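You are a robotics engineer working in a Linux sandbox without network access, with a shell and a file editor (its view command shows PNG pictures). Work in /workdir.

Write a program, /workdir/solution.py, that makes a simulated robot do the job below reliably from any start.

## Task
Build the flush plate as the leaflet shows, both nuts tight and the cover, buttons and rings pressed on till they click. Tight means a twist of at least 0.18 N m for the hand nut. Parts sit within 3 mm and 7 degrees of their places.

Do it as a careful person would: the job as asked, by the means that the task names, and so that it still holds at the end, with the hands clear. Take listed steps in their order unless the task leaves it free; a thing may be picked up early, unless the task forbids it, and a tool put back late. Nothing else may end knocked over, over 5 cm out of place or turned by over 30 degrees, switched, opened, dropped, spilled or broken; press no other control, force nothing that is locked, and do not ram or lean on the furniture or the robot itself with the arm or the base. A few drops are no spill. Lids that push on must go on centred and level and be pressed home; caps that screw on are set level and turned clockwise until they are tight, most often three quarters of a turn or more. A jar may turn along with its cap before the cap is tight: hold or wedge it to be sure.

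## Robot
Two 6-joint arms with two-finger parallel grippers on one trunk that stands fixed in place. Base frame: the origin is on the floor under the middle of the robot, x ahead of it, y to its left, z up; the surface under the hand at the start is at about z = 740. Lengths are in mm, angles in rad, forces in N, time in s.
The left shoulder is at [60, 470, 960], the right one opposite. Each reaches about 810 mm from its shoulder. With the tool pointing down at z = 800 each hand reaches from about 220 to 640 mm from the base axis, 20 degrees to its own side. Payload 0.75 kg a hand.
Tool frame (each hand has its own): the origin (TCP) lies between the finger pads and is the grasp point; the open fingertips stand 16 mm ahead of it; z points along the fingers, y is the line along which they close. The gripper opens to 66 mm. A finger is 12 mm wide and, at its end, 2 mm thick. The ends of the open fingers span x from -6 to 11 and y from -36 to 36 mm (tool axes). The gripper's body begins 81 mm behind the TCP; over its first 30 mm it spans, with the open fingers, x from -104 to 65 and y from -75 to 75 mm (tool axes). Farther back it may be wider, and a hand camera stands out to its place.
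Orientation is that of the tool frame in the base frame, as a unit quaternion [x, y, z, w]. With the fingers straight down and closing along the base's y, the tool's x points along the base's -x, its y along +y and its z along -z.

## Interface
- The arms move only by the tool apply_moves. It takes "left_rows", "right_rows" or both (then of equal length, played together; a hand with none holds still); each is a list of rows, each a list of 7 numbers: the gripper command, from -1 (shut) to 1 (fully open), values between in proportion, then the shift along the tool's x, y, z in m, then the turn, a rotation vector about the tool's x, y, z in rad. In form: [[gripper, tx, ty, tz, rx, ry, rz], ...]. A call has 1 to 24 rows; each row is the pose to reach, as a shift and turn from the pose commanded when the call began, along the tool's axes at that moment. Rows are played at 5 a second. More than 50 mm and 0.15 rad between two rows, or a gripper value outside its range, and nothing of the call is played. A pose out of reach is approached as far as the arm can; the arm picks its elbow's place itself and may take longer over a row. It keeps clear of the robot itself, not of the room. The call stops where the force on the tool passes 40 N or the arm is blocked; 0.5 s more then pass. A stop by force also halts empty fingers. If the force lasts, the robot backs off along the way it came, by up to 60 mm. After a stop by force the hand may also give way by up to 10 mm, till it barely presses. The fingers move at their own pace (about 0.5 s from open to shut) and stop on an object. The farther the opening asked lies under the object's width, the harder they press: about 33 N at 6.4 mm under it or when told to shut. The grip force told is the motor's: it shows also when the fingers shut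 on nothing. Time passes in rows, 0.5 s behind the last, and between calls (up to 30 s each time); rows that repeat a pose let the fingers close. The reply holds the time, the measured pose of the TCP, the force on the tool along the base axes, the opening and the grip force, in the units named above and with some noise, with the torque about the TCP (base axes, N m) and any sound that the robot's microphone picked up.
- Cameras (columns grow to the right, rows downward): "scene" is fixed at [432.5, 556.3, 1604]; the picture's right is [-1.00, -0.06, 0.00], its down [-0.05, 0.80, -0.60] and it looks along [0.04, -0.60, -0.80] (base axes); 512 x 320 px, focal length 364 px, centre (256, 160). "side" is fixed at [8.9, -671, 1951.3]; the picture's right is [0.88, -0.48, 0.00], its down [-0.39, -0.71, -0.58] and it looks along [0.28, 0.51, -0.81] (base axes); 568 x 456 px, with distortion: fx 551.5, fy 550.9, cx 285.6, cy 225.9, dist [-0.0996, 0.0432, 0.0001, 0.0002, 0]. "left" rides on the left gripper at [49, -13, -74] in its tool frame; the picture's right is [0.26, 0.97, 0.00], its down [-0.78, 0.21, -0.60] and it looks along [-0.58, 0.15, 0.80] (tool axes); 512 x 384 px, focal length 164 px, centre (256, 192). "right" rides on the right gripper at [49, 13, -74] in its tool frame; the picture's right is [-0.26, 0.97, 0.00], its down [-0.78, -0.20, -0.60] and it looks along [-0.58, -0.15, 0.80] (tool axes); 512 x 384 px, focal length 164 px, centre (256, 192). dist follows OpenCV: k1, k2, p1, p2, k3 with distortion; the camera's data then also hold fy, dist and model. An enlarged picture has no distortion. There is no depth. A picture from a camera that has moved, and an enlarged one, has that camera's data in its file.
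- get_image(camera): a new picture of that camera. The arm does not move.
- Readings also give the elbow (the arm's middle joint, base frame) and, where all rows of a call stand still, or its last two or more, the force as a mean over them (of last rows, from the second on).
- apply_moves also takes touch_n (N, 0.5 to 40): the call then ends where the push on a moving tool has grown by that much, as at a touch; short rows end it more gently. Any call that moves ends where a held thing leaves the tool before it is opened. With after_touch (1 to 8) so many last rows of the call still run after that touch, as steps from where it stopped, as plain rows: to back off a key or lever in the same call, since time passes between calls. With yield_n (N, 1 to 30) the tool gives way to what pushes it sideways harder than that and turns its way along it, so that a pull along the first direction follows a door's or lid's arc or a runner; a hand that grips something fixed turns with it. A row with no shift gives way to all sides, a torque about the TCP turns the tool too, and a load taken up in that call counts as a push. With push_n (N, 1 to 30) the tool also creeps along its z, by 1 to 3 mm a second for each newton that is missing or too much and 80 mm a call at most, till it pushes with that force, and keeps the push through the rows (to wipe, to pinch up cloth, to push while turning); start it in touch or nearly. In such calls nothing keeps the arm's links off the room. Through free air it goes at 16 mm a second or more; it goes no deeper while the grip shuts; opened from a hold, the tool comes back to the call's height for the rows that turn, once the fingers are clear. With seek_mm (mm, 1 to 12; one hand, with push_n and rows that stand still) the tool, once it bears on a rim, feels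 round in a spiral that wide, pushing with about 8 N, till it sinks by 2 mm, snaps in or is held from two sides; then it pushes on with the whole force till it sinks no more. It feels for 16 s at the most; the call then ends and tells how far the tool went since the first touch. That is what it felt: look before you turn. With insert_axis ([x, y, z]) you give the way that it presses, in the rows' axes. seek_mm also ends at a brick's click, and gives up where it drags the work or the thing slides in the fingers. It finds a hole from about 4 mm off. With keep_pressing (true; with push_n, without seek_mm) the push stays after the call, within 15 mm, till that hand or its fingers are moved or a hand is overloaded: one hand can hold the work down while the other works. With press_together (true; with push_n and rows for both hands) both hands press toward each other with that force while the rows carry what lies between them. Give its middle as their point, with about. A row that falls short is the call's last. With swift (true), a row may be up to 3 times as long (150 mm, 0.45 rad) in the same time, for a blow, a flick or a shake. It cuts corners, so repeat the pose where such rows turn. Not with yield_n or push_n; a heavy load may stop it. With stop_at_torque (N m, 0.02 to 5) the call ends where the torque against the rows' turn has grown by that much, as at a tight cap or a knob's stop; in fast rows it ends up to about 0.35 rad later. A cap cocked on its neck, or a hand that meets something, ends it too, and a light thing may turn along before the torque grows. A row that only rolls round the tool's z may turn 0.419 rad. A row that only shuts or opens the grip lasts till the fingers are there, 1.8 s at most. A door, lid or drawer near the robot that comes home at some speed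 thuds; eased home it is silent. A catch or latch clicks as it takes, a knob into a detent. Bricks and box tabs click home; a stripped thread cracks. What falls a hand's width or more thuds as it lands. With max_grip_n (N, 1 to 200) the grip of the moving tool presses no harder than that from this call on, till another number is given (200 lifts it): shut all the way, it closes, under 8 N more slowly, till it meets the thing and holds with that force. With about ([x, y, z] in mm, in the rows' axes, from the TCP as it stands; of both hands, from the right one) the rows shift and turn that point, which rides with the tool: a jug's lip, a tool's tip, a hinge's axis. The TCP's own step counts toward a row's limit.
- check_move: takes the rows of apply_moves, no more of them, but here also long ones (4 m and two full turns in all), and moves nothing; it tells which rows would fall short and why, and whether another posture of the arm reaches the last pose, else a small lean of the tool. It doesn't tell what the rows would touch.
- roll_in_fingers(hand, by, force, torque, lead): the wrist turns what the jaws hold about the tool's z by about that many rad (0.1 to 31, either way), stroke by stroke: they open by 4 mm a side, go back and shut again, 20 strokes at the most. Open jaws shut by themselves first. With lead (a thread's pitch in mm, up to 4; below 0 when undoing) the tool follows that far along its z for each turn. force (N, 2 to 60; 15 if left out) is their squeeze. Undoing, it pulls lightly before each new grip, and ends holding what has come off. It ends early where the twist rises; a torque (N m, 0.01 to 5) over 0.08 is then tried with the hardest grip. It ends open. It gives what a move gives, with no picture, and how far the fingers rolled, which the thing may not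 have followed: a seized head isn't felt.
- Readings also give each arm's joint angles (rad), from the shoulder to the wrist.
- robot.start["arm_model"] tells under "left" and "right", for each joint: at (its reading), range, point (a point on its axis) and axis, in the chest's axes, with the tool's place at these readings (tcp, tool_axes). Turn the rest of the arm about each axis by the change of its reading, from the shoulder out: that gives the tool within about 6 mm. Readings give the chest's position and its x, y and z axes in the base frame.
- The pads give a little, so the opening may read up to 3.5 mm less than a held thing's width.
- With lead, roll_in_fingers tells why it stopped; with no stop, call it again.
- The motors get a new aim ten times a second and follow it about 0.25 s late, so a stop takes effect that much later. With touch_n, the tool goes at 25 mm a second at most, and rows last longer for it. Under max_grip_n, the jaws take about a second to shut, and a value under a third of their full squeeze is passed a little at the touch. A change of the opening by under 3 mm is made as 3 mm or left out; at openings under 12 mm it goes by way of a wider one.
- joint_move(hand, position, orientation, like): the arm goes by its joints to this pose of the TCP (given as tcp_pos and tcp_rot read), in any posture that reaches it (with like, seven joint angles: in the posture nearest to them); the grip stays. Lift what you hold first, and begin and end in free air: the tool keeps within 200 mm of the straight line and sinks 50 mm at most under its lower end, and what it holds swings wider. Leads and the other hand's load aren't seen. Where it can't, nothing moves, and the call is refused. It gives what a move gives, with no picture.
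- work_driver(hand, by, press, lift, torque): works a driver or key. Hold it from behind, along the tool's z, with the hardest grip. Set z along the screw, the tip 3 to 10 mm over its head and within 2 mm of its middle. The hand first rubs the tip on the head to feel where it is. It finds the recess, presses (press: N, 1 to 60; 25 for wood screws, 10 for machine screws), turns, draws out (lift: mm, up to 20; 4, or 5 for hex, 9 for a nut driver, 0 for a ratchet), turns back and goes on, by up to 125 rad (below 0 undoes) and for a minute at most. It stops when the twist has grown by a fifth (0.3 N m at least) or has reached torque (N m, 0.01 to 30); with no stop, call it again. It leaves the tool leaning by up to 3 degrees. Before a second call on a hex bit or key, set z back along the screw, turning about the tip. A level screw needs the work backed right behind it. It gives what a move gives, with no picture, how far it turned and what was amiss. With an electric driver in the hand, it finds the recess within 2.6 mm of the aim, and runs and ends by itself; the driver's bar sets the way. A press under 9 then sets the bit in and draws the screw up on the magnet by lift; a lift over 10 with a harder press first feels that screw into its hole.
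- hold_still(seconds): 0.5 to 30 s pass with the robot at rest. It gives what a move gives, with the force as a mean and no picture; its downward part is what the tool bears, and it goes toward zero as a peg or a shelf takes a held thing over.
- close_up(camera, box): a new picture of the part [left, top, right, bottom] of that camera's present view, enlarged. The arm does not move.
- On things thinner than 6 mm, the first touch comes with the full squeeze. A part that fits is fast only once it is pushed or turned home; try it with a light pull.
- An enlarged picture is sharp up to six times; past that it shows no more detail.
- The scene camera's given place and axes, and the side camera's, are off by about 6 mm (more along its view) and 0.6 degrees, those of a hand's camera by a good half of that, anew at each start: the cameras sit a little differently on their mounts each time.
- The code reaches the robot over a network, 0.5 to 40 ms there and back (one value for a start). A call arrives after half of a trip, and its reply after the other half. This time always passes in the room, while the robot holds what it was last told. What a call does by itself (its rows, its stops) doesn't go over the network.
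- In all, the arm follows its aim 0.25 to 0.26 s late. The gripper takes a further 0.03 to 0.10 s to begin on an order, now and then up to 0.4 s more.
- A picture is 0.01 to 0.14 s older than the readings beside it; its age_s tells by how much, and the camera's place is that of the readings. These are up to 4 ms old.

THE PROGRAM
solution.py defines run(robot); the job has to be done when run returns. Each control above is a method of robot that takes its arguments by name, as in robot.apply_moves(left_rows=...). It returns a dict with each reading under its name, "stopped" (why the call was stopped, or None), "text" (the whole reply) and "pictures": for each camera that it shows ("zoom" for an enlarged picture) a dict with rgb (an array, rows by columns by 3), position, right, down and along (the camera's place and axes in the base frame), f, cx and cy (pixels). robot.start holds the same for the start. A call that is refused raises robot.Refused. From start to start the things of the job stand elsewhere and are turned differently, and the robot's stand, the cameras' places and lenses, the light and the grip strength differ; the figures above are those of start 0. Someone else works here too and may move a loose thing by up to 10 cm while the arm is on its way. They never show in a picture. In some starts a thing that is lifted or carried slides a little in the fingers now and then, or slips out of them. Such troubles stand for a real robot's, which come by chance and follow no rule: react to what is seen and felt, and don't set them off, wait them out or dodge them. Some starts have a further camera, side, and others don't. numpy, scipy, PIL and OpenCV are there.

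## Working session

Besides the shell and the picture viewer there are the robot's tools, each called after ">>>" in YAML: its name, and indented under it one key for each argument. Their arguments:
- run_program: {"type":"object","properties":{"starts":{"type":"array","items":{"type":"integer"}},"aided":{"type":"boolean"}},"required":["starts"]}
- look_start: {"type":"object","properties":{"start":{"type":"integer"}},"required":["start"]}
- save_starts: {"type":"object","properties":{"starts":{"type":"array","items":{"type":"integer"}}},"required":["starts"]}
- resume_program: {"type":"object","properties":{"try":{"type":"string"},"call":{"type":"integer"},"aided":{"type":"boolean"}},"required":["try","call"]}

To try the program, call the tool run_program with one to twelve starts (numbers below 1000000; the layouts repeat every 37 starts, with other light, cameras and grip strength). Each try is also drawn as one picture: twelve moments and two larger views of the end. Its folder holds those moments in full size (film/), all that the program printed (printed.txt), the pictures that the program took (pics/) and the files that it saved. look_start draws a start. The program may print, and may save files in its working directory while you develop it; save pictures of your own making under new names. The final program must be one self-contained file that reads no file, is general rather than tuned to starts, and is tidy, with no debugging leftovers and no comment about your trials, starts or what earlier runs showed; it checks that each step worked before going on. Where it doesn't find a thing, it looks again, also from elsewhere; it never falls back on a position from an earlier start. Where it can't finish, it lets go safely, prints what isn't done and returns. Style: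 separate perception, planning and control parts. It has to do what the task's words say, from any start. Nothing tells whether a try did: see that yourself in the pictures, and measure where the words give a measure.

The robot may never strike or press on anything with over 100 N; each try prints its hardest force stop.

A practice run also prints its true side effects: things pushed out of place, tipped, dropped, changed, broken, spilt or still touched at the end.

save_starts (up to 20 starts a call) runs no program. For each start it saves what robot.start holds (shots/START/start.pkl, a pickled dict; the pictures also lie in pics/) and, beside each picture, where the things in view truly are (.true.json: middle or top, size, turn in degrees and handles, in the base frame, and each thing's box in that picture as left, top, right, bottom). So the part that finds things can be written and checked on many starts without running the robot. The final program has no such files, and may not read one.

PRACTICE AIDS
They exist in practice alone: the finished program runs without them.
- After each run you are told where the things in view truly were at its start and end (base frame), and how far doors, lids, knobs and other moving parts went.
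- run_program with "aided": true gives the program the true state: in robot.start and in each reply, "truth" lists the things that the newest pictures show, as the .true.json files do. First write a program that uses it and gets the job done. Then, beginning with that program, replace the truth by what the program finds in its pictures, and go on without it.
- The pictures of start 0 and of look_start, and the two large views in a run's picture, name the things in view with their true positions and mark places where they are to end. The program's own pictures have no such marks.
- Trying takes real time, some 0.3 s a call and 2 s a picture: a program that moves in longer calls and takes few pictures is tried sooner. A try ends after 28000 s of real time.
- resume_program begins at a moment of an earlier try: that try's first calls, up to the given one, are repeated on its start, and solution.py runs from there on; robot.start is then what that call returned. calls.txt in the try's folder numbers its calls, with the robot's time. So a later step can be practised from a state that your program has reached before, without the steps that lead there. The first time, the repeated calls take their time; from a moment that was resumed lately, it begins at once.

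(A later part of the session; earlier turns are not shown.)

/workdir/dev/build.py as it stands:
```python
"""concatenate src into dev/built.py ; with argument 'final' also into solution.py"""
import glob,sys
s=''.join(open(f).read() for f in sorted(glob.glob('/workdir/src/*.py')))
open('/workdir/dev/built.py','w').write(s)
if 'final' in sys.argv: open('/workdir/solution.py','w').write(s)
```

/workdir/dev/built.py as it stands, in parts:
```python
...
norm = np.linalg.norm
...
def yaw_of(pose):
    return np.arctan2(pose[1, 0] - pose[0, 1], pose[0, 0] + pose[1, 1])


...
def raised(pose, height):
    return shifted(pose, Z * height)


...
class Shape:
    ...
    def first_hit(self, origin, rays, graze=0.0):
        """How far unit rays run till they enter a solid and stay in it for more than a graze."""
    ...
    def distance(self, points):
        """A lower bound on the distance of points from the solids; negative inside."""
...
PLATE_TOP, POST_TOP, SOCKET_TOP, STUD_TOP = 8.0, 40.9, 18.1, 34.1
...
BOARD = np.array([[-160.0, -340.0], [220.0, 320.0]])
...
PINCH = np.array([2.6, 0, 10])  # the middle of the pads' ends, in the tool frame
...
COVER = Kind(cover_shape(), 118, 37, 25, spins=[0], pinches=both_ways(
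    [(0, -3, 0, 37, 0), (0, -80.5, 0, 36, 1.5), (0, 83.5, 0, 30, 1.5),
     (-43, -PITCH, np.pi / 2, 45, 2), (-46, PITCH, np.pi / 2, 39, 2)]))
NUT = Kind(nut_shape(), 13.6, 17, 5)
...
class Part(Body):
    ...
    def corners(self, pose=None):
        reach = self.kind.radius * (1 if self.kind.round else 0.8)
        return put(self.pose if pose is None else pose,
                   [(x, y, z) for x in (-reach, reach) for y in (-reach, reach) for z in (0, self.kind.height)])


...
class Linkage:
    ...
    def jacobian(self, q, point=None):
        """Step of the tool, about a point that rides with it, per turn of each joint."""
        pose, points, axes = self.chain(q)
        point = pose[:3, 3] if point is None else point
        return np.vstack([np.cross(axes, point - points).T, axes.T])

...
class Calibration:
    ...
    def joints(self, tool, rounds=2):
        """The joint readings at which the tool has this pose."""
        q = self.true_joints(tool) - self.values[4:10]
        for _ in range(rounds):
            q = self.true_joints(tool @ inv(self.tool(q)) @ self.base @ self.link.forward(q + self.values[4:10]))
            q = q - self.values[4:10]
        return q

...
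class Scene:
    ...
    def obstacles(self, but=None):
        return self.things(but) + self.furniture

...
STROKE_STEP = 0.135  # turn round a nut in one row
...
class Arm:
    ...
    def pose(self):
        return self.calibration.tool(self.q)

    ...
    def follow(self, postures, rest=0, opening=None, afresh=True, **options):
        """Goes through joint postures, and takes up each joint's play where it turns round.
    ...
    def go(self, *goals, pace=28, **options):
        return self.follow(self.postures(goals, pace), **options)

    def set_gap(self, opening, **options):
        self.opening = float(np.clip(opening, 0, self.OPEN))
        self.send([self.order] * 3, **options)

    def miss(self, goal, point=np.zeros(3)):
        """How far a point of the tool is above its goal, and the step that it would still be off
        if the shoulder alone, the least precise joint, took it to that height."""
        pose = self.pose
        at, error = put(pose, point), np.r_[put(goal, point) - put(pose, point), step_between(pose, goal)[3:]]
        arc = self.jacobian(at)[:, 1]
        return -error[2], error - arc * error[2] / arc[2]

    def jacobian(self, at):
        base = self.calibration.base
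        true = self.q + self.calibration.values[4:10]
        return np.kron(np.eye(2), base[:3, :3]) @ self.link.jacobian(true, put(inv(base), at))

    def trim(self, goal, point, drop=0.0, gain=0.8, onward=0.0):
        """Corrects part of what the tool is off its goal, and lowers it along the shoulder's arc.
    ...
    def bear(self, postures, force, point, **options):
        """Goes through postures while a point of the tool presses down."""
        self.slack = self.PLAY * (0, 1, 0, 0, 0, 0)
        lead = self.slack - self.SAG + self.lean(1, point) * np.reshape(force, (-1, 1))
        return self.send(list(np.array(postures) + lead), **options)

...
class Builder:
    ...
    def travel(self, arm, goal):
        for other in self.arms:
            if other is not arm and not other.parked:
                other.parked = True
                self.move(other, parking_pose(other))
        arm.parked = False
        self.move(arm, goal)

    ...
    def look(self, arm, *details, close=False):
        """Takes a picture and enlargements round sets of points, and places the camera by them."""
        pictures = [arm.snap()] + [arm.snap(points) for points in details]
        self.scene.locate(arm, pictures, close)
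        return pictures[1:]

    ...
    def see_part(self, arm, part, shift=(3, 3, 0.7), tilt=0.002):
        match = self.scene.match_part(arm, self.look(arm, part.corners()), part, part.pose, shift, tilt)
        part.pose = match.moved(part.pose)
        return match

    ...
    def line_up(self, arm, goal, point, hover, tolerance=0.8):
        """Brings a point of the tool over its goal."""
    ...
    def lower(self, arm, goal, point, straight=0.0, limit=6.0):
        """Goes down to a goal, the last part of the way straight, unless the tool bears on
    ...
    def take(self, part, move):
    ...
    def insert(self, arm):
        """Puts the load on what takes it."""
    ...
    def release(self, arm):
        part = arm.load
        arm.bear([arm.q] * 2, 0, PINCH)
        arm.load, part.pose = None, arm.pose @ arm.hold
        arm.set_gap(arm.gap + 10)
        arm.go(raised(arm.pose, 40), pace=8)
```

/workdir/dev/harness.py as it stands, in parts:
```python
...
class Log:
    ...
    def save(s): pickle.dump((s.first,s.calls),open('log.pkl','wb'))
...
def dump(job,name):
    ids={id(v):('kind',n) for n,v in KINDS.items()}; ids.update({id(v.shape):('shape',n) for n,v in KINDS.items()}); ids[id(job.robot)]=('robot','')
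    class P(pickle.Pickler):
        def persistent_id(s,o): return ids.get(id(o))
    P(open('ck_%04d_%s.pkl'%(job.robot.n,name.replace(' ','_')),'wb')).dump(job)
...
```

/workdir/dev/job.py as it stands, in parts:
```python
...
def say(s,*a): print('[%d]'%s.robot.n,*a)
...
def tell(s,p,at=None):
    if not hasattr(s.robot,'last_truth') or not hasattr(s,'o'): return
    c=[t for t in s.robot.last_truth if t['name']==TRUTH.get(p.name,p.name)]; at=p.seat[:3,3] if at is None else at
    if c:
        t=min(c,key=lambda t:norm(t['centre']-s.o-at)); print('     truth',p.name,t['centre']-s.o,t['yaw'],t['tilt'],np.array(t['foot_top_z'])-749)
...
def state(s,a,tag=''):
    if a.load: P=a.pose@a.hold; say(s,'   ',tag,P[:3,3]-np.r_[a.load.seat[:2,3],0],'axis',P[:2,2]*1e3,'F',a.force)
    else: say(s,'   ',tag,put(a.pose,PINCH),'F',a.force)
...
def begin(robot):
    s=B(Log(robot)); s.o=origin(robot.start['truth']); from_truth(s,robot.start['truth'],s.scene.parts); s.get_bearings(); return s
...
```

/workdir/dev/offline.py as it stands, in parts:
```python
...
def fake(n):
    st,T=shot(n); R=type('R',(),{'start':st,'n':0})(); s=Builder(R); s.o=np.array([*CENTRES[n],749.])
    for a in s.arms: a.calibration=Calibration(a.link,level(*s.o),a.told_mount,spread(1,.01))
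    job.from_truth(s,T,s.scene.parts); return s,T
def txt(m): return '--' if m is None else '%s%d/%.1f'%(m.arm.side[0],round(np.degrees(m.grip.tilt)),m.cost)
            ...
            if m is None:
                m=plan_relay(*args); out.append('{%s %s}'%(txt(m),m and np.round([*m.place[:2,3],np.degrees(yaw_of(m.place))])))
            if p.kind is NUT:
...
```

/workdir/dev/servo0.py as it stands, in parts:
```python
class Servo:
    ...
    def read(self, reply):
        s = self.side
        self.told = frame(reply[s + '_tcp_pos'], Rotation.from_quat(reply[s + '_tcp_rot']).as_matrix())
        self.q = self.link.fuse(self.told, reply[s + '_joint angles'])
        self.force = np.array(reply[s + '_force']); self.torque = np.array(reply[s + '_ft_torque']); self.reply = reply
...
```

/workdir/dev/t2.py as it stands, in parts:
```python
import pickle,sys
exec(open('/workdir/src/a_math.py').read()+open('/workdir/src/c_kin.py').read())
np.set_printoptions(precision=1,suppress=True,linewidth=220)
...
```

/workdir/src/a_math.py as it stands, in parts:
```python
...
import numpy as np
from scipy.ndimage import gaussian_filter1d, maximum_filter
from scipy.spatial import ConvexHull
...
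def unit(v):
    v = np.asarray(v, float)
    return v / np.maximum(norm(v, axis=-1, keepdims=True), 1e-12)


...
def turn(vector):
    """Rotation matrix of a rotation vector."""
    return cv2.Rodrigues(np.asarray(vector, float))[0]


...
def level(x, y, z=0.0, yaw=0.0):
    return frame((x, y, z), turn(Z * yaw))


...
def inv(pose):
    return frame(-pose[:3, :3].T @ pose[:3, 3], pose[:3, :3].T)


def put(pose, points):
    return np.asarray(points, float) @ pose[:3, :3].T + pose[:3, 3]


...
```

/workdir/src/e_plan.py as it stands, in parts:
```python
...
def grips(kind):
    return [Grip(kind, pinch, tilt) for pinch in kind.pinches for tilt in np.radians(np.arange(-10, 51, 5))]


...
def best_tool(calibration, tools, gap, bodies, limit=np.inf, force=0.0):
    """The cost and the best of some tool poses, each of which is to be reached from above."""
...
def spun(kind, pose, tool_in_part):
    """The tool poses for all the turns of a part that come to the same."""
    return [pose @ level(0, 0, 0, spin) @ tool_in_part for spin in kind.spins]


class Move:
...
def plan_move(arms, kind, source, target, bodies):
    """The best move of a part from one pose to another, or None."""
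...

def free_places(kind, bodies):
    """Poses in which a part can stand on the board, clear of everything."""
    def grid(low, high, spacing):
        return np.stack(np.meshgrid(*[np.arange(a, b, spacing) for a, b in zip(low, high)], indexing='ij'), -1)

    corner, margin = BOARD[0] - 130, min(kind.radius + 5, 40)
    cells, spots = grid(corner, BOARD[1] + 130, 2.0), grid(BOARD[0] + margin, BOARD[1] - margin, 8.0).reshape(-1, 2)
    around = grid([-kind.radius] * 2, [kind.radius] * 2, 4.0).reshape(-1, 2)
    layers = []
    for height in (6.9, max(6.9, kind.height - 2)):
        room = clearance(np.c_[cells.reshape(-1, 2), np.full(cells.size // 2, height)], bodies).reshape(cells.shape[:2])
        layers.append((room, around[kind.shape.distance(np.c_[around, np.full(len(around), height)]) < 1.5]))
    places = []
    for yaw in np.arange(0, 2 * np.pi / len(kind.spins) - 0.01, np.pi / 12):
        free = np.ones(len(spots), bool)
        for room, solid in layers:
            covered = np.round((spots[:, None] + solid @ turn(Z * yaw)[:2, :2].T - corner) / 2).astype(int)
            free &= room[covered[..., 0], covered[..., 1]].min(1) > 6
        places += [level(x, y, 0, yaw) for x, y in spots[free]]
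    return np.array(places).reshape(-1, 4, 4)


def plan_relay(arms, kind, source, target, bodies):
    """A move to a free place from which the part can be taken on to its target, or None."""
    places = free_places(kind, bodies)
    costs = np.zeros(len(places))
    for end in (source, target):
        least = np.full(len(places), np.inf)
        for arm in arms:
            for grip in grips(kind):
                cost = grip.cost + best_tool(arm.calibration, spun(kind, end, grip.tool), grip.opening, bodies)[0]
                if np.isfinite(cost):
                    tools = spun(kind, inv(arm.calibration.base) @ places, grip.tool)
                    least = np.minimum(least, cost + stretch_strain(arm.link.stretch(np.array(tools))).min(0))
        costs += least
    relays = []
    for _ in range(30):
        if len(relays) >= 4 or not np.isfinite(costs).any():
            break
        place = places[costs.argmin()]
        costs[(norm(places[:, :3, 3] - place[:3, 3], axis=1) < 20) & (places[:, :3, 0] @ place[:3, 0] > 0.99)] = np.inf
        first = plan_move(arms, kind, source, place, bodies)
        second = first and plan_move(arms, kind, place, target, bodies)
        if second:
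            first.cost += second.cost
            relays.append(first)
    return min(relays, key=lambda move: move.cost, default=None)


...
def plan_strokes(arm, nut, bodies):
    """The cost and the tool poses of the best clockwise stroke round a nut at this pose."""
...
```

```bash
cd /workdir/dev; cat > t12.py <<'E'
from offline import *
for n in (7,16,20):
    s,T=fake(n); p=s.scene.parts[0]; bodies=s.scene.obstacles(p); kind=p.kind
    print(n,[(q.name[:6],np.round(q.pose[:2,3])) for q in s.scene.parts if q.pose is not None])
    for end in (p.pose,p.seat):
        o=[]
        for a in s.arms:
            for k,g in enumerate(grips(kind)):
                c=g.cost+best_tool(a.calibration,spun(kind,end,g.tool),g.opening,bodies)[0]
                if np.isfinite(c): o.append((round(c,1),a.side[0],k//13,round(np.degrees(g.tilt))))
        print(sorted(o)[:14])
    P=free_places(kind,bodies); print(len(P), {(int(x[0,3]//30*30),int(x[1,3]//30*30)) for x in P})
E
python t12.py
```

```text
7 [('cross ', array([135., 240.])), ('far ha', array([-142.,  168.])), ('near h', array([ 52., 292.])), ('red pu', array([-141.,   48.])), ('blue p', array([-109.,  313.])), ('spring', array([-91., 217.])), ('spring', array([-150.,  230.])), ('cover ', array([  24., -234.])), ('large ', array([-118., -103.])), ('small ', array([-100., -223.])), ('large ', array([ 45., 165.])), ('small ', array([-100., -296.]))]
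[(np.float64(1.8), 'l', 0, 35), (np.float64(1.8), 'l', 2, 30), (np.float64(1.8), 'l', 2, 35), (np.float64(1.9), 'l', 0, 30), (np.float64(1.9), 'l', 0, 40), (np.float64(2.0), 'l', 2, 25), (np.float64(2.2), 'l', 2, 40), (np.float64(2.3), 'l', 0, 25), (np.float64(2.4), 'l', 0, 45), (np.float64(2.5), 'l', 2, 20), (np.float64(2.6), 'l', 2, 45), (np.float64(2.9), 'l', 0, 50), (np.float64(3.2), 'l', 2, 50)]
[(np.float64(2.4), 'r', 0, 30), (np.float64(2.4), 'r', 0, 35), (np.float64(2.4), 'r', 2, 30), (np.float64(2.5), 'r', 2, 25), (np.float64(2.5), 'r', 2, 35), (np.float64(2.6), 'r', 0, 25), (np.float64(2.6), 'r', 0, 40), (np.float64(2.8), 'r', 2, 20), (np.float64(2.8), 'r', 2, 40), (np.float64(3.0), 'r', 0, 45), (np.float64(3.2), 'r', 2, 45), (np.float64(3.4), 'r', 0, 50), (np.float64(3.4), 'r', 5, 35), (np.float64(3.4), 'r', 7, 30)]
39 {(0, -240), (0, -210), (0, -270)}
16 [('cross ', array([135., 240.])), ('far ha', array([-21., 310.])), ('near h', array([-116.,  -11.])), ('red pu', array([ 30., 262.])), ('blue p', array([ 45., 228.])), ('spring', array([-146.,  301.])), ('spring', array([-121.,  201.])), ('cover ', array([  24., -234.])), ('large ', array([-135., -102.])), ('small ', array([-150., -232.])), ('large ', array([-21., 218.])), ('small ', array([ -95., -320.]))]
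[(np.float64(1.5), 'l', 0, 25), (np.float64(1.5), 'l', 0, 30), (np.float64(1.5), 'l', 2, 25), (np.float64(1.6), 'l', 0, 35), (np.float64(1.6), 'l', 2, 30), (np.float64(1.7), 'l', 2, 20), (np.float64(1.9), 'l', 0, 20), (np.float64(1.9), 'l', 2, 35), (np.float64(2.0), 'l', 0, 40), (np.float64(2.2), 'l', 2, 15), (np.float64(2.2), 'l', 2, 40), (np.float64(2.5), 'l', 0, 45), (np.float64(2.7), 'l', 2, 45), (np.float64(3.0), 'l', 0, 50)]
[(np.float64(1.2), 'r', 0, 10), (np.float64(1.3), 'r', 0, 5), (np.float64(1.3), 'r', 0, 15), (np.float64(1.4), 'r', 0, 20), (np.float64(1.4), 'r', 2, 5), (np.float64(1.4), 'r', 2, 10), (np.float64(1.5), 'r', 2, 15), (np.float64(1.5), 'r', 5, 15), (np.float64(1.6), 'r', 2, 0), (np.float64(1.6), 'r', 5, 10), (np.float64(1.7), 'r', 0, 0), (np.float64(1.7), 'r', 0, 25), (np.float64(1.7), 'r', 1, -10), (np.float64(1.7), 'r', 1, 25)]
76 {(0, -240), (-120, 60), (0, -270), (-120, 120), (-120, 90), (0, -210), (60, 180), (30, 150), (60, 150)}
20 [('cross ', array([135., 240.])), ('far ha', array([-147.,  -20.])), ('near h', array([-36., 251.])), ('red pu', array([-145.,  119.])), ('blue p', array([-133.,   81.])), ('spring', array([ 11., 244.])), ('spring', array([-10., 199.])), ('cover ', array([  24., -234.])), ('large ', array([-149., -111.])), ('small ', array([-151., -398.])), ('large ', array([ 45., 165.])), ('small ', array([-139., -283.]))]
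[(np.float64(1.5), 'l', 0, 25), (np.float64(1.5), 'l', 0, 30), (np.float64(1.5), 'l', 2, 25), (np.float64(1.6), 'l', 0, 35), (np.float64(1.6), 'l', 2, 30), (np.float64(1.7), 'l', 2, 20), (np.float64(1.9), 'l', 0, 20), (np.float64(1.9), 'l', 2, 35), (np.float64(2.0), 'l', 0, 40), (np.float64(2.2), 'l', 2, 15), (np.float64(2.2), 'l', 2, 40), (np.float64(2.5), 'l', 0, 45), (np.float64(2.7), 'l', 2, 45), (np.float64(2.9), 'l', 1, 45)]
[(np.float64(1.2), 'r', 0, 10), (np.float64(1.3), 'r', 0, 5), (np.float64(1.3), 'r', 0, 15), (np.float64(1.4), 'r', 0, 20), (np.float64(1.4), 'r', 2, 5), (np.float64(1.4), 'r', 2, 10), (np.float64(1.5), 'r', 2, 15), (np.float64(1.5), 'r', 5, 15), (np.float64(1.6), 'r', 2, 0), (np.float64(1.6), 'r', 5, 10), (np.float64(1.7), 'r', 0, 0), (np.float64(1.7), 'r', 0, 25), (np.float64(1.7), 'r', 1, -10), (np.float64(1.7), 'r', 1, 25)]
50 {(0, -240), (0, -270), (30, 270), (0, -210), (-120, 180), (30, 240)}
```

```bash
cd /workdir; python - <<'E'
s=open('src/e_plan.py').read()
a=s.index("def free_places("); b=s.index("    for end in (source, target):")
s=s[:a]+'''def grid(low, high, spacing):
    """The multiples of a spacing between two corners, as rows by columns by 2."""
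    return np.stack(np.meshgrid(*[np.arange(np.ceil(a / spacing), b / spacing) * spacing for a, b in zip(low, high)],
                                indexing='ij'), -1)


def relief(cells, bodies):
    """The height of the bodies' tops over points."""
    eye = Z * 1e5
    rays = unit(cells.reshape(-1, 2) @ np.eye(2, 3) - eye)
    hits = [body.shape.first_hit(put(inv(body.pose), eye), rays @ body.pose[:3, :3]) for body in bodies]
    return (eye[2] + np.min(hits, axis=0) * rays[:, 2]).reshape(cells.shape[:-1])


def free_places(kind, bodies):
    """Poses in which a part can stand on the board or on the back plate, and a cost for each."""
    cells, spots = grid(BOARD[0] - 100, BOARD[1] + 100, 2), grid(BOARD[0] + 36, BOARD[1] - 36, 8).reshape(-1, 2)
    heights, around = relief(cells, bodies), grid([-kind.radius] * 2, [kind.radius] * 2, 3).reshape(-1, 2)
    solids = [around[kind.shape.distance(np.c_[around, np.full(len(around), z)]) <= 0] for z in (1, kind.height - 4)]
    places, costs = [], []
    for floor in (0, PLATE_TOP):
        rooms = [2 * distance_transform_edt(heights < floor + z) - 1 for z in (1, max(1, kind.height - 7) * (kind is COVER) + 1)]
        for yaw in np.arange(0, 2 * np.pi / len(kind.spins) - 0.01, np.pi / 12):
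            under = [tuple(np.round((spots.T[:, :, None] + (turn(Z * yaw)[:2, :2] @ solid.T)[:, None]
                                     - cells[0, 0, :, None, None]) / 2).astype(int)) for solid in solids]
            room = np.minimum(*[room[covered].min(1) for room, covered in zip(rooms, under)])
            free = (room > 2.5) & ((heights[under[0]] > floor - 1).mean(1) > 0.75)
            places += [level(x, y, floor, yaw) for x, y in spots[free]]
            costs += list(1.5 * np.maximum(0, 1 - room[free] / 14))
    return np.array(places).reshape(-1, 4, 4), np.array(costs)


def plan_relay(arms, kind, source, target, bodies):
    """A move to a free place from which the part can be taken on to its target, or None."""
    places, crowding = free_places(kind, bodies)
    costs = crowding.copy()
'''+s[b:]
s=s.replace('''        place = places[costs.argmin()]
''','''        place, extra = places[costs.argmin()], crowding[costs.argmin()]
''').replace("first.cost += second.cost","first.cost += second.cost + extra")
s=s.replace("for z in (1, max(1, kind.height - 7) * (kind is COVER) + 1)]","for z in (1, 30 if kind is COVER else 1)]")
open('src/e_plan.py','w').write(s)
s=open('src/a_math.py').read()
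s=s.replace("import gaussian_filter1d","import distance_transform_edt, gaussian_filter1d")
open('src/a_math.py','w').write(s)
E
python dev/build.py; cd dev; sed -i 's/\*m.place\[:2,3\]/*m.place[:3,3]/' offline.py; export OMP_NUM_THREADS=1; (python offline.py 7 12 > /tmp/o1 2>&1 &  /usr/bin/time -v python offline.py 16 20 12 2>&1 | grep -v '^\s[^M]' > /tmp/o2; wait); cat /tmp/o1 /tmp/o2 | grep -v '^no truth'
```

```text
7 [572. -35.] -- {l30/6.3 [-120.   -8.    0.  165.]} r45/1.9 [r 45 61] l35/1.4 [r 30 92] l35/1.4 -- {l10/0.8 [-120.   64.    0.    0.]} l35/1.9 -- {l10/0.8 [-120.   64.    0.    0.]} r25/2.2 r40/2.2 r25/0.7 l40/2.3 r25/1.4 8s
12 [522. 115.] l10/1.0 l20/0.3 [l 20 108] l5/0.0 [l 0 185] l5/0.0 l15/0.3 l5/0.0 l15/0.3 -- {r15/3.4 [ -88. -176.    0.   60.]} l35/1.5 l15/0.3 l5/1.0 r45/3.0 12s
bash: line 170: /usr/bin/time: No such file or directory
```

```bash
cd /workdir/dev; cat > t12.py <<'E'
from offline import *
import resource
for n in (7,16,20):
    s,T=fake(n); p=s.scene.parts[0]; bodies=s.scene.obstacles(p); kind=p.kind
    t=time.time(); P,c=free_places(kind,bodies); print(len(P),time.time()-t,[(x[:3,3],round(np.degrees(yaw_of(x))),round(k,2)) for x,k in zip(P,c) if x[2,3]>0])
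    for yaw in (45,135):
        pl=level(0,0,8,np.radians(yaw)); print(txt(plan_move(s.arms,kind,p.pose,pl,bodies)),txt(plan_move(s.arms,kind,pl,p.seat,bodies)))
    m=plan_relay(s.arms,kind,p.pose,p.seat,bodies); print(txt(m),m.place[:3,3],np.degrees(yaw_of(m.place)))
print(resource.getrusage(0).ru_maxrss/1e3)
E
python t12.py
```

```text
44 2.081800699234009 [(array([0., 0., 8.]), 45, np.float64(1.0)), (array([0., 0., 8.]), 135, np.float64(1.0))]
-- --
l35/2.2 r30/3.8
l30/6.3 [-120.   -8.    0.] 165.0
123 2.658127784729004 [(array([0., 0., 8.]), 45, np.float64(1.0)), (array([0., 0., 8.]), 135, np.float64(1.0))]
-- --
l35/2.3 r10/2.3
l25/3.7 [-120.  104.    0.] 29.999999999999996
70 2.484565496444702 [(array([0., 0., 8.]), 45, np.float64(1.0)), (array([0., 0., 8.]), 135, np.float64(1.0))]
-- --
l35/2.3 r10/2.3
l25/5.3 [-120.  200.    0.] 74.99999999999999
273.896
```

```bash
cd /workdir; cat > solution.py <<'E'
import sys; sys.path.insert(0,'/workdir/dev')
from job import *
def run(robot):
    s=begin(robot); dump(s,'begun')
    try: main(s)
    finally: s.robot.save()
def tighten(s,p):
    cost,tools,a=min([(*plan_strokes(a,p.seat,s.scene.obstacles(p)),a) for a in s.arms],key=lambda x:x[0])
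    print('strokes',a.side,np.degrees(np.arccos(-tools[0][2,2])),len(tools))
    a.opening=42; up=p.pose[2,3]-p.seat[2,3]
    s.travel(a,raised(tools[0],up+32)); s.look(a,p.corners(),close=True); a.go(raised(tools[0],up+18),pace=6)
    s.line_up(a,raised(tools[0],up+12),PINCH,4,1.5); s.lower(a,raised(tools[0],up),PINCH,12)
    turned=0; high=0
    while high<3 and turned<48:
        now=[raised(t,max(0,up-turned/2/np.pi)) for t in tools]; Q=[a.calibration.joints(t) for t in now]
        for k in range(3):
            h,e=a.miss(now[0],PINCH)
            if norm(e[:2])<2 and abs(h)<2.5: break
            a.trim(now[0],PINCH,h if abs(h)>2 else 0)
        a.set_gap(0,max_grip_n=24); txt='%5.1f k%d h %.1f e %.1f gap %.1f %.0f |'%(turned,k,h,norm(e[:2]),a.gap,a.squeeze)
        half=len(Q)//2
        for part in (Q[:half+1],Q[half+1:]):
            a.bear(part+part[-1:]*2,4,PINCH)
            J=a.link.jacobian(a.q); tau=J.T@np.r_[a.force,a.torque*1000]/1000
            dq=np.linalg.solve(a.jacobian(p.seat[:3,3]+Z*12),[0,0,0,0,0,1])
            txt+=' T %.2f/%.2f Fz %.0f dz %.1f tau %s'%(a.torque[2],tau@dq,a.force[2],put(a.pose,PINCH)[2]-put(now[0],PINCH)[2],tau)
            if part is not Q[half+1:] and len(part)==half+1: mid=tau@dq
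        turned+=STROKE_STEP*(len(Q)-1); say(s,txt)
        if turned>36: dump(s,'t%d'%turned)
        a.bear(Q[-1:],0,PINCH); a.follow(Q[-2::-1],rest=1,opening=42)
    a.go(raised(a.pose,35),pace=8); s.see_part(a,p,(1,1,4),.02); tell(s,p)
def main(s):
    for p in s.scene.parts[:2]:
        m=plan_move(s.arms,p.kind,p.pose,p.seat,s.scene.obstacles(p)); a=m.arm
        s.take(p,m); s.insert(a); state(s,a,'in')
        s.release(a); s.see_part(a,p,(2,2,3),.05); tell(s,p)
        if p.kind is NUT: dump(s,p.name+' on'); tighten(s,p)
        p.pose=p.seat; p.seated=True
        dump(s,p.name+' off')
E
python dev/build.py
```

```text
(no output)
```

>>> run_program:
  starts: [14]
  aided: true

```text
start 14: the program ran to its end; ended at 735 s after 506 calls; force stops 0; side effects: none; picture: runs/031_start14/film.png
truly, at the start (base frame, mm): cross brace middle [707.0, 255.0, 764.0], turned -90.0 degrees; red push rod middle [579.0, 153.0, 766.0], turned 31.0 degrees; return spring middle [511.0, 324.0, 756.0], turned -113.0 degrees; blue push rod middle [570.0, 332.0, 766.0], turned 108.0 degrees; return spring middle [418.0, 236.0, 756.0], turned -98.0 degrees; hand nut middle [483.0, 217.0, 757.0], turned 4.0 degrees; large flush button middle [455.0, -71.0, 761.0], turned 34.0 degrees; hand nut middle [470.0, 17.0, 757.0], turned 132.0 degrees; small flush button middle [458.0, -181.0, 761.0], turned 75.0 degrees; cover plate middle [596.0, -219.0, 767.0], turned -90.0 degrees; large trim ring middle [598.0, 248.0, 754.0], turned -169.0 degrees; small trim ring middle [443.0, -302.0, 754.0], turned -58.0 degrees; back plate middle [572.0, 15.0, 769.0], turned -90.0 degrees; guest soap middle [485.0, -380.0, 751.0], turned -90.0 degrees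; flush plate board middle [602.0, 5.0, 749.0], turned -90.0 degrees; flush plate leaflet middle [734.0, -55.0, 897.0], turned -90.0 degrees
truly, at the end (base frame, mm): cross brace middle [558.0, 25.0, 762.0], turned -90.0 degrees; red push rod middle [565.0, 163.0, 766.0], turned 31.0 degrees; return spring middle [497.0, 333.0, 756.0], turned -113.0 degrees; blue push rod middle [556.0, 342.0, 766.0], turned 108.0 degrees; return spring middle [404.0, 245.0, 756.0], turned -97.0 degrees; hand nut middle [600.0, 25.0, 775.0], turned -151.0 degrees; large flush button middle [452.0, -36.0, 761.0], turned 35.0 degrees; hand nut middle [457.0, 26.0, 757.0], turned 132.0 degrees; small flush button middle [447.0, -173.0, 761.0], turned 76.0 degrees; cover plate middle [585.0, -210.0, 767.0], turned -90.0 degrees; large trim ring middle [585.0, 257.0, 754.0], turned -169.0 degrees; small trim ring middle [433.0, -294.0, 754.0], turned -58.0 degrees; flush plate board middle [589.0, 15.0, 749.0], turned -90.0 degrees; back plate middle [558.0, 25.0, 769.0], turned -90.0 degrees; flush plate leaflet middle [722.0, -46.0, 897.0], turned -90.0 degrees; guest soap middle [485.0, -380.0, 751.0], turned -90.0 degrees
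truly, parts that move: green guest tray left front ear turns from 90 (shut) to 0 (open) degrees: -0 at the start, -0 to -0 on the way, -0 at the end; green guest tray left inner wall turns from 90 (shut) to 0 (open) degrees: -0 at the start, -0 to -0 on the way, -0 at the end
.9  -0.29 -0.05 -0.01]
[450]  41.3 k2 h -7.4 e 1.3 gap 0.0 16 | T 0.05/0.12 Fz 7 dz 7.0 tau [ 0.41 -7.49 -7.11  0.1  -3.24 -0.02] T 0.16/0.29 Fz 9 dz 8.4 tau [-0.42 -6.46 -3.48 -0.58 -0.76 -0.  ]
[458]  42.1 k2 h -6.5 e 1.8 gap 24.0 21 | T 0.08/0.14 Fz 1 dz -6.2 tau [ 0.29 -3.82 -5.09  0.24 -2.61  0.1 ] T 0.23/0.27 Fz 3 dz -7.5 tau [-0.35 -2.23 -1.07 -0.14 -0.25  0.  ]
   STOP stopped in row 6 (left hand): the held thing left the tool; the commanded pose is now the measured one
[465]  42.9 k2 h 2.0 e 0.7 gap 21.8 20 | T 0.02/0.00 Fz 0 dz 6.2 tau [-0.34  0.08  0.38  0.02  0.31  0.04] T 0.11/0.21 Fz 6 dz 7.7 tau [-1.64 -4.43 -2.27 -0.53 -0.31  0.05]
   STOP stopped in row 6 (left hand): the held thing left the tool; the commanded pose is now the measured one
[470]  43.7 k0 h 1.7 e 1.7 gap 21.6 19 | T 0.01/0.03 Fz -1 dz 7.0 tau [ 0.31 -0.42 -1.19 -0.03 -0.57 -0.06] T 0.12/0.21 Fz 9 dz 7.9 tau [-0.56 -5.49 -2.35 -0.44 -0.05  0.01]
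   STOP stopped in row 6 (left hand): the held thing left the tool; the commanded pose is now the measured one
[475]  44.6 k0 h 2.4 e 1.0 gap 22.2 20 | T 0.00/-0.01 Fz 0 dz 7.5 tau [-0.19  0.02  0.11  0.04  0.13  0.05] T 0.10/0.21 Fz 7 dz 8.2 tau [-0.56 -5.4  -3.46 -0.5  -1.07  0.04]
[483]  45.4 k2 h -0.2 e 2.6 gap 23.5 22 | T 0.01/0.10 Fz 0 dz -3.8 tau [ 0.05 -3.11 -4.32  0.05 -2.33 -0.01] T 0.26/0.29 Fz 4 dz -3.9 tau [-1.77 -1.32  0.34 -0.19  0.81 -0.01]
   STOP stopped in row 6 (left hand): the held thing left the tool; the commanded pose is now the measured one
[489]  46.2 k1 h -0.1 e 0.4 gap 22.9 22 | T -0.01/-0.02 Fz -0 dz 6.7 tau [-0.26  0.56  0.5   0.06  0.24  0.07] T 0.10/0.19 Fz 9 dz 8.1 tau [-1.19 -5.37 -2.24 -0.5   0.08  0.02]
   STOP stopped in row 4 (left hand): the held thing left the tool; the commanded pose is now the measured one
[495]  47.0 k1 h -0.9 e 0.8 gap 23.1 20 | T -0.06/0.07 Fz 0 dz 0.7 tau [ 0.05 -3.55 -5.21 -0.03 -2.94 -0.06] T 0.08/0.03 Fz 2 dz 5.9 tau [-0.99 -0.17  0.94 -0.02  0.92  0.02]
   STOP stopped in row 6 (left hand): the held thing left the tool; the commanded pose is now the measured one
[501]  47.8 k1 h -0.3 e 1.7 gap 21.3 20 | T -0.02/-0.02 Fz 1 dz 5.9 tau [-0.29 -0.53 -0.05  0.04  0.1   0.06] T 0.08/0.15 Fz 8 dz 6.2 tau [-1.27 -4.62 -1.45 -0.41  0.52  0.02]
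      locate left [-2.53 -0.08 -1.95 -2.1   4.47 -0.72] share 0.29 n 692
[506]   part far hand nut [  2.64   6.17 -12.96 -36.68  47.69   0.  ] share 0.17 n 364 [45.44  6.29 11.19]
     truth far hand nut [28. 10. 26.] -151.0 0 [18. 35.]
```

```bash
cd /workdir/runs/031*; head -48 printed.txt | cut -c1-220
```

```text
      locate left [-14.47 -13.22   1.82  24.8  -54.18 -92.46] share 0.74 n 244
      locate right [ -6.63 -15.66  -0.22 -33.02  29.5    1.16] share 0.74 n 235
      locate left [  3.14   6.92  -8.   -10.62  -5.12   1.06] share 0.71 n 373
      locate right [ 3.73 -2.51 -0.07  1.47  4.01  4.53] share 0.75 n 361
[13] TAKE cross brace left tilt 30 w 26 cost 2.6
[19]   part cross brace [ 0.51 -0.42  0.12  1.19  1.   -0.29] share 0.83 n 421 [135.51 239.58  10.12]
[25]     up 5 h -1.4 [-0.47  0.52  0.    6.18  8.    1.21]
[27]     low 2 h -2.2 [ 1.59 -0.5   0.    2.23  0.14 -0.1 ] Fz 2.3
[31]   held [ 0.36 -0.02  0.5   2.41 -2.96  5.16] share 0.83 n 191 at [132.13 238.96  28.04] axis [17.29  3.24]
[31]   gap 25.1 33.0
[35]     up 1 h 1.9 [-1.    0.15  0.   -8.72 -4.88  2.04]
      locate left [ 1.85 -0.33 -0.59  4.98  1.23 -2.16] share 0.75 n 755
[38]   held [-0.02  0.07  0.22  0.7   0.64 -0.99] share 0.86 n 190 at [-0.28 -0.42 37.47] axis [ 0.87 -0.34]
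[40]     up 2 h 3.1 [ 0.16  0.19  0.   -5.65 -4.46 -0.78]
[44]     low 4 h -0.4 [  0.07  -0.91   0.   -12.15  -0.3    2.46] Fz 3.3
[44]     in [-0.07  0.91  9.08] axis [  0.29 -12.15] F [-2.5  4.5  3.3]
[49]   part cross brace [ -0.23  -0.91  -0.41 -17.28  -1.28   0.83] share 0.86 n 457 [-0.18  0.1   7.62]
     truth cross brace [-1.  0. 13.] -90.0 0 [ 8. 18.]
[49] TAKE far hand nut left tilt 45 w 27.2 cost 2.6
[52]   part far hand nut [-0.48  1.68 -0.37 -0.51  0.14  0.  ] share 0.74 n 388 [-89.48 203.68  -0.37]
[53]     up 0 h 7.6 [  0.98   0.82   0.    -5.08 -14.08  -3.05]
[56]     low 3 h 0.4 [ 1.45 -1.13  0.   -5.96 -7.94 -1.71] Fz 4.4
[60]   held [  0.01  -0.33  -0.35 -27.16 -75.46  23.63] share 0.53 n 396 at [-90.   202.81  25.56] axis [ 11.88 -72.11]
[60]   gap 27.1 33.0
[64]     up 1 h 9.5 [-0.35  0.55  0.   -8.93 -2.54  8.82]
      locate left [ -1.49  -0.99  -0.33   1.55 -11.36   4.97] share 0.66 n 1109
[67]   held [  0.17   0.28  -0.08 -25.68   8.18  22.72] share 0.70 n 392 at [44.97 -1.64 44.58] axis [-16.59 -27.72]
[72]     up 5 h 3.2 [ 2.26  0.02  0.   -7.72  1.97  4.5 ]
[75]     low 3 h 8.7 [ 0.54  0.63  0.   -7.13 -1.75  0.25] Fz 6.4
        rub 1.5 h 0.0 Fz 7.7
        rub 2.2 h -0.1 Fz 8.2
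        rub 3.0 h -0.1 Fz 8.5
[79]     up 0 h 1.6 [ 1.    0.59  0.   -5.52 -8.09 -0.  ]
      locate left [-0.18  0.03  0.06  1.21 -1.03  1.05] share 0.61 n 1258
[82]   held [ 0.02  0.03 -0.07 -0.36  1.54  0.31] share 0.72 n 394 at [40.93 -1.55 36.78] axis [ 8.43 -4.35]
[87]     up 5 h 8.5 [-1.32  0.61  0.   -5.16 -0.68 -1.41]
[90]     low 3 h 2.3 [-1.11 -1.4   0.   -4.54  1.3  -7.24] Fz 5.4
        rub 1.5 h -3.8 Fz 5.1
[91]     low 0 h -1.4 [-1.58 -1.4   0.   -6.01 -6.75  2.38] Fz 5.1
[91]     in [ 1.58  1.4  22.57] axis [ 6.74 -6.01] F [-0.6  1.6  5.1]
[96]   part far hand nut [ -1.78  -0.4    1.38 -11.03  -3.06   0.  ] share 0.77 n 379 [42.8   0.11 24.15]
     truth far hand nut [42.  0. 32.] -117.0 0 [24. 41.]
strokes left 45.0 7
      locate left [-0.17  0.39  0.1   0.39 -0.08 -3.05] share 0.77 n 620
[100]     up 0 h 5.1 [  0.5   -0.77   0.    -4.04 -11.44  -3.96]
[103]     low 3 h 0.3 [  0.7   -1.06   0.    -8.46 -11.75  -2.31] Fz 5.2
[106]   0.0 k0 h 0.3 e 1.4 gap 26.8 19 | T 0.01/0.11 Fz 6 dz -3.5 tau [-0.54 -6.47 -5.64  0.22 -2.42  0.16] T 0.15/0.24 Fz 6 dz -3.0 tau [-0.61 -3.45 -1.26 -0.03  0.03  0.2 ]
[114]   0.8 k2 h -3.2 e 2.2 gap 27.1 19 | T 0.01/0.12 Fz 9 dz -1.5 tau [-0.11 -8.12 -6.68  0.16 -2.77  0.09] T 0.15/0.27 Fz 8 dz -1.6 tau [-1.03 -4.33 -1.45 -0.3   0.29  0.08]
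```

```bash
cd /workdir && ls && wc -l src/*.py dev/*.py
```

```text
dev
pics
runs
shots
solution.py
src
start0
    99 src/a_math.py
   347 src/b_model.py
    67 src/c_kin.py
   273 src/d_see.py
    55 src/d_tell.py
   232 src/e_plan.py
   160 src/f_arm.py
   165 src/h_job.py
     5 dev/build.py
  1398 dev/built.py
    47 dev/devlib.py
   143 dev/exp.py
    39 dev/exp1.py
    63 dev/exp2.py
    20 dev/fing.py
    28 dev/fitb.py
    43 dev/fitp.py
    64 dev/geo.py
    54 dev/harness.py
    64 dev/job.py
    19 dev/load.py
    22 dev/offline.py
    32 dev/replay.py
    58 dev/servo0.py
    14 dev/sheet.py
    22 dev/t1.py
    33 dev/t10.py
    44 dev/t11.py
     9 dev/t12.py
    22 dev/t2.py
     6 dev/t3.py
     9 dev/t4.py
    11 dev/t5.py
     6 dev/t6.py
    13 dev/t7.py
     7 dev/t8.py
    11 dev/t9.py
   243 dev/vis.py
  3947 total
```

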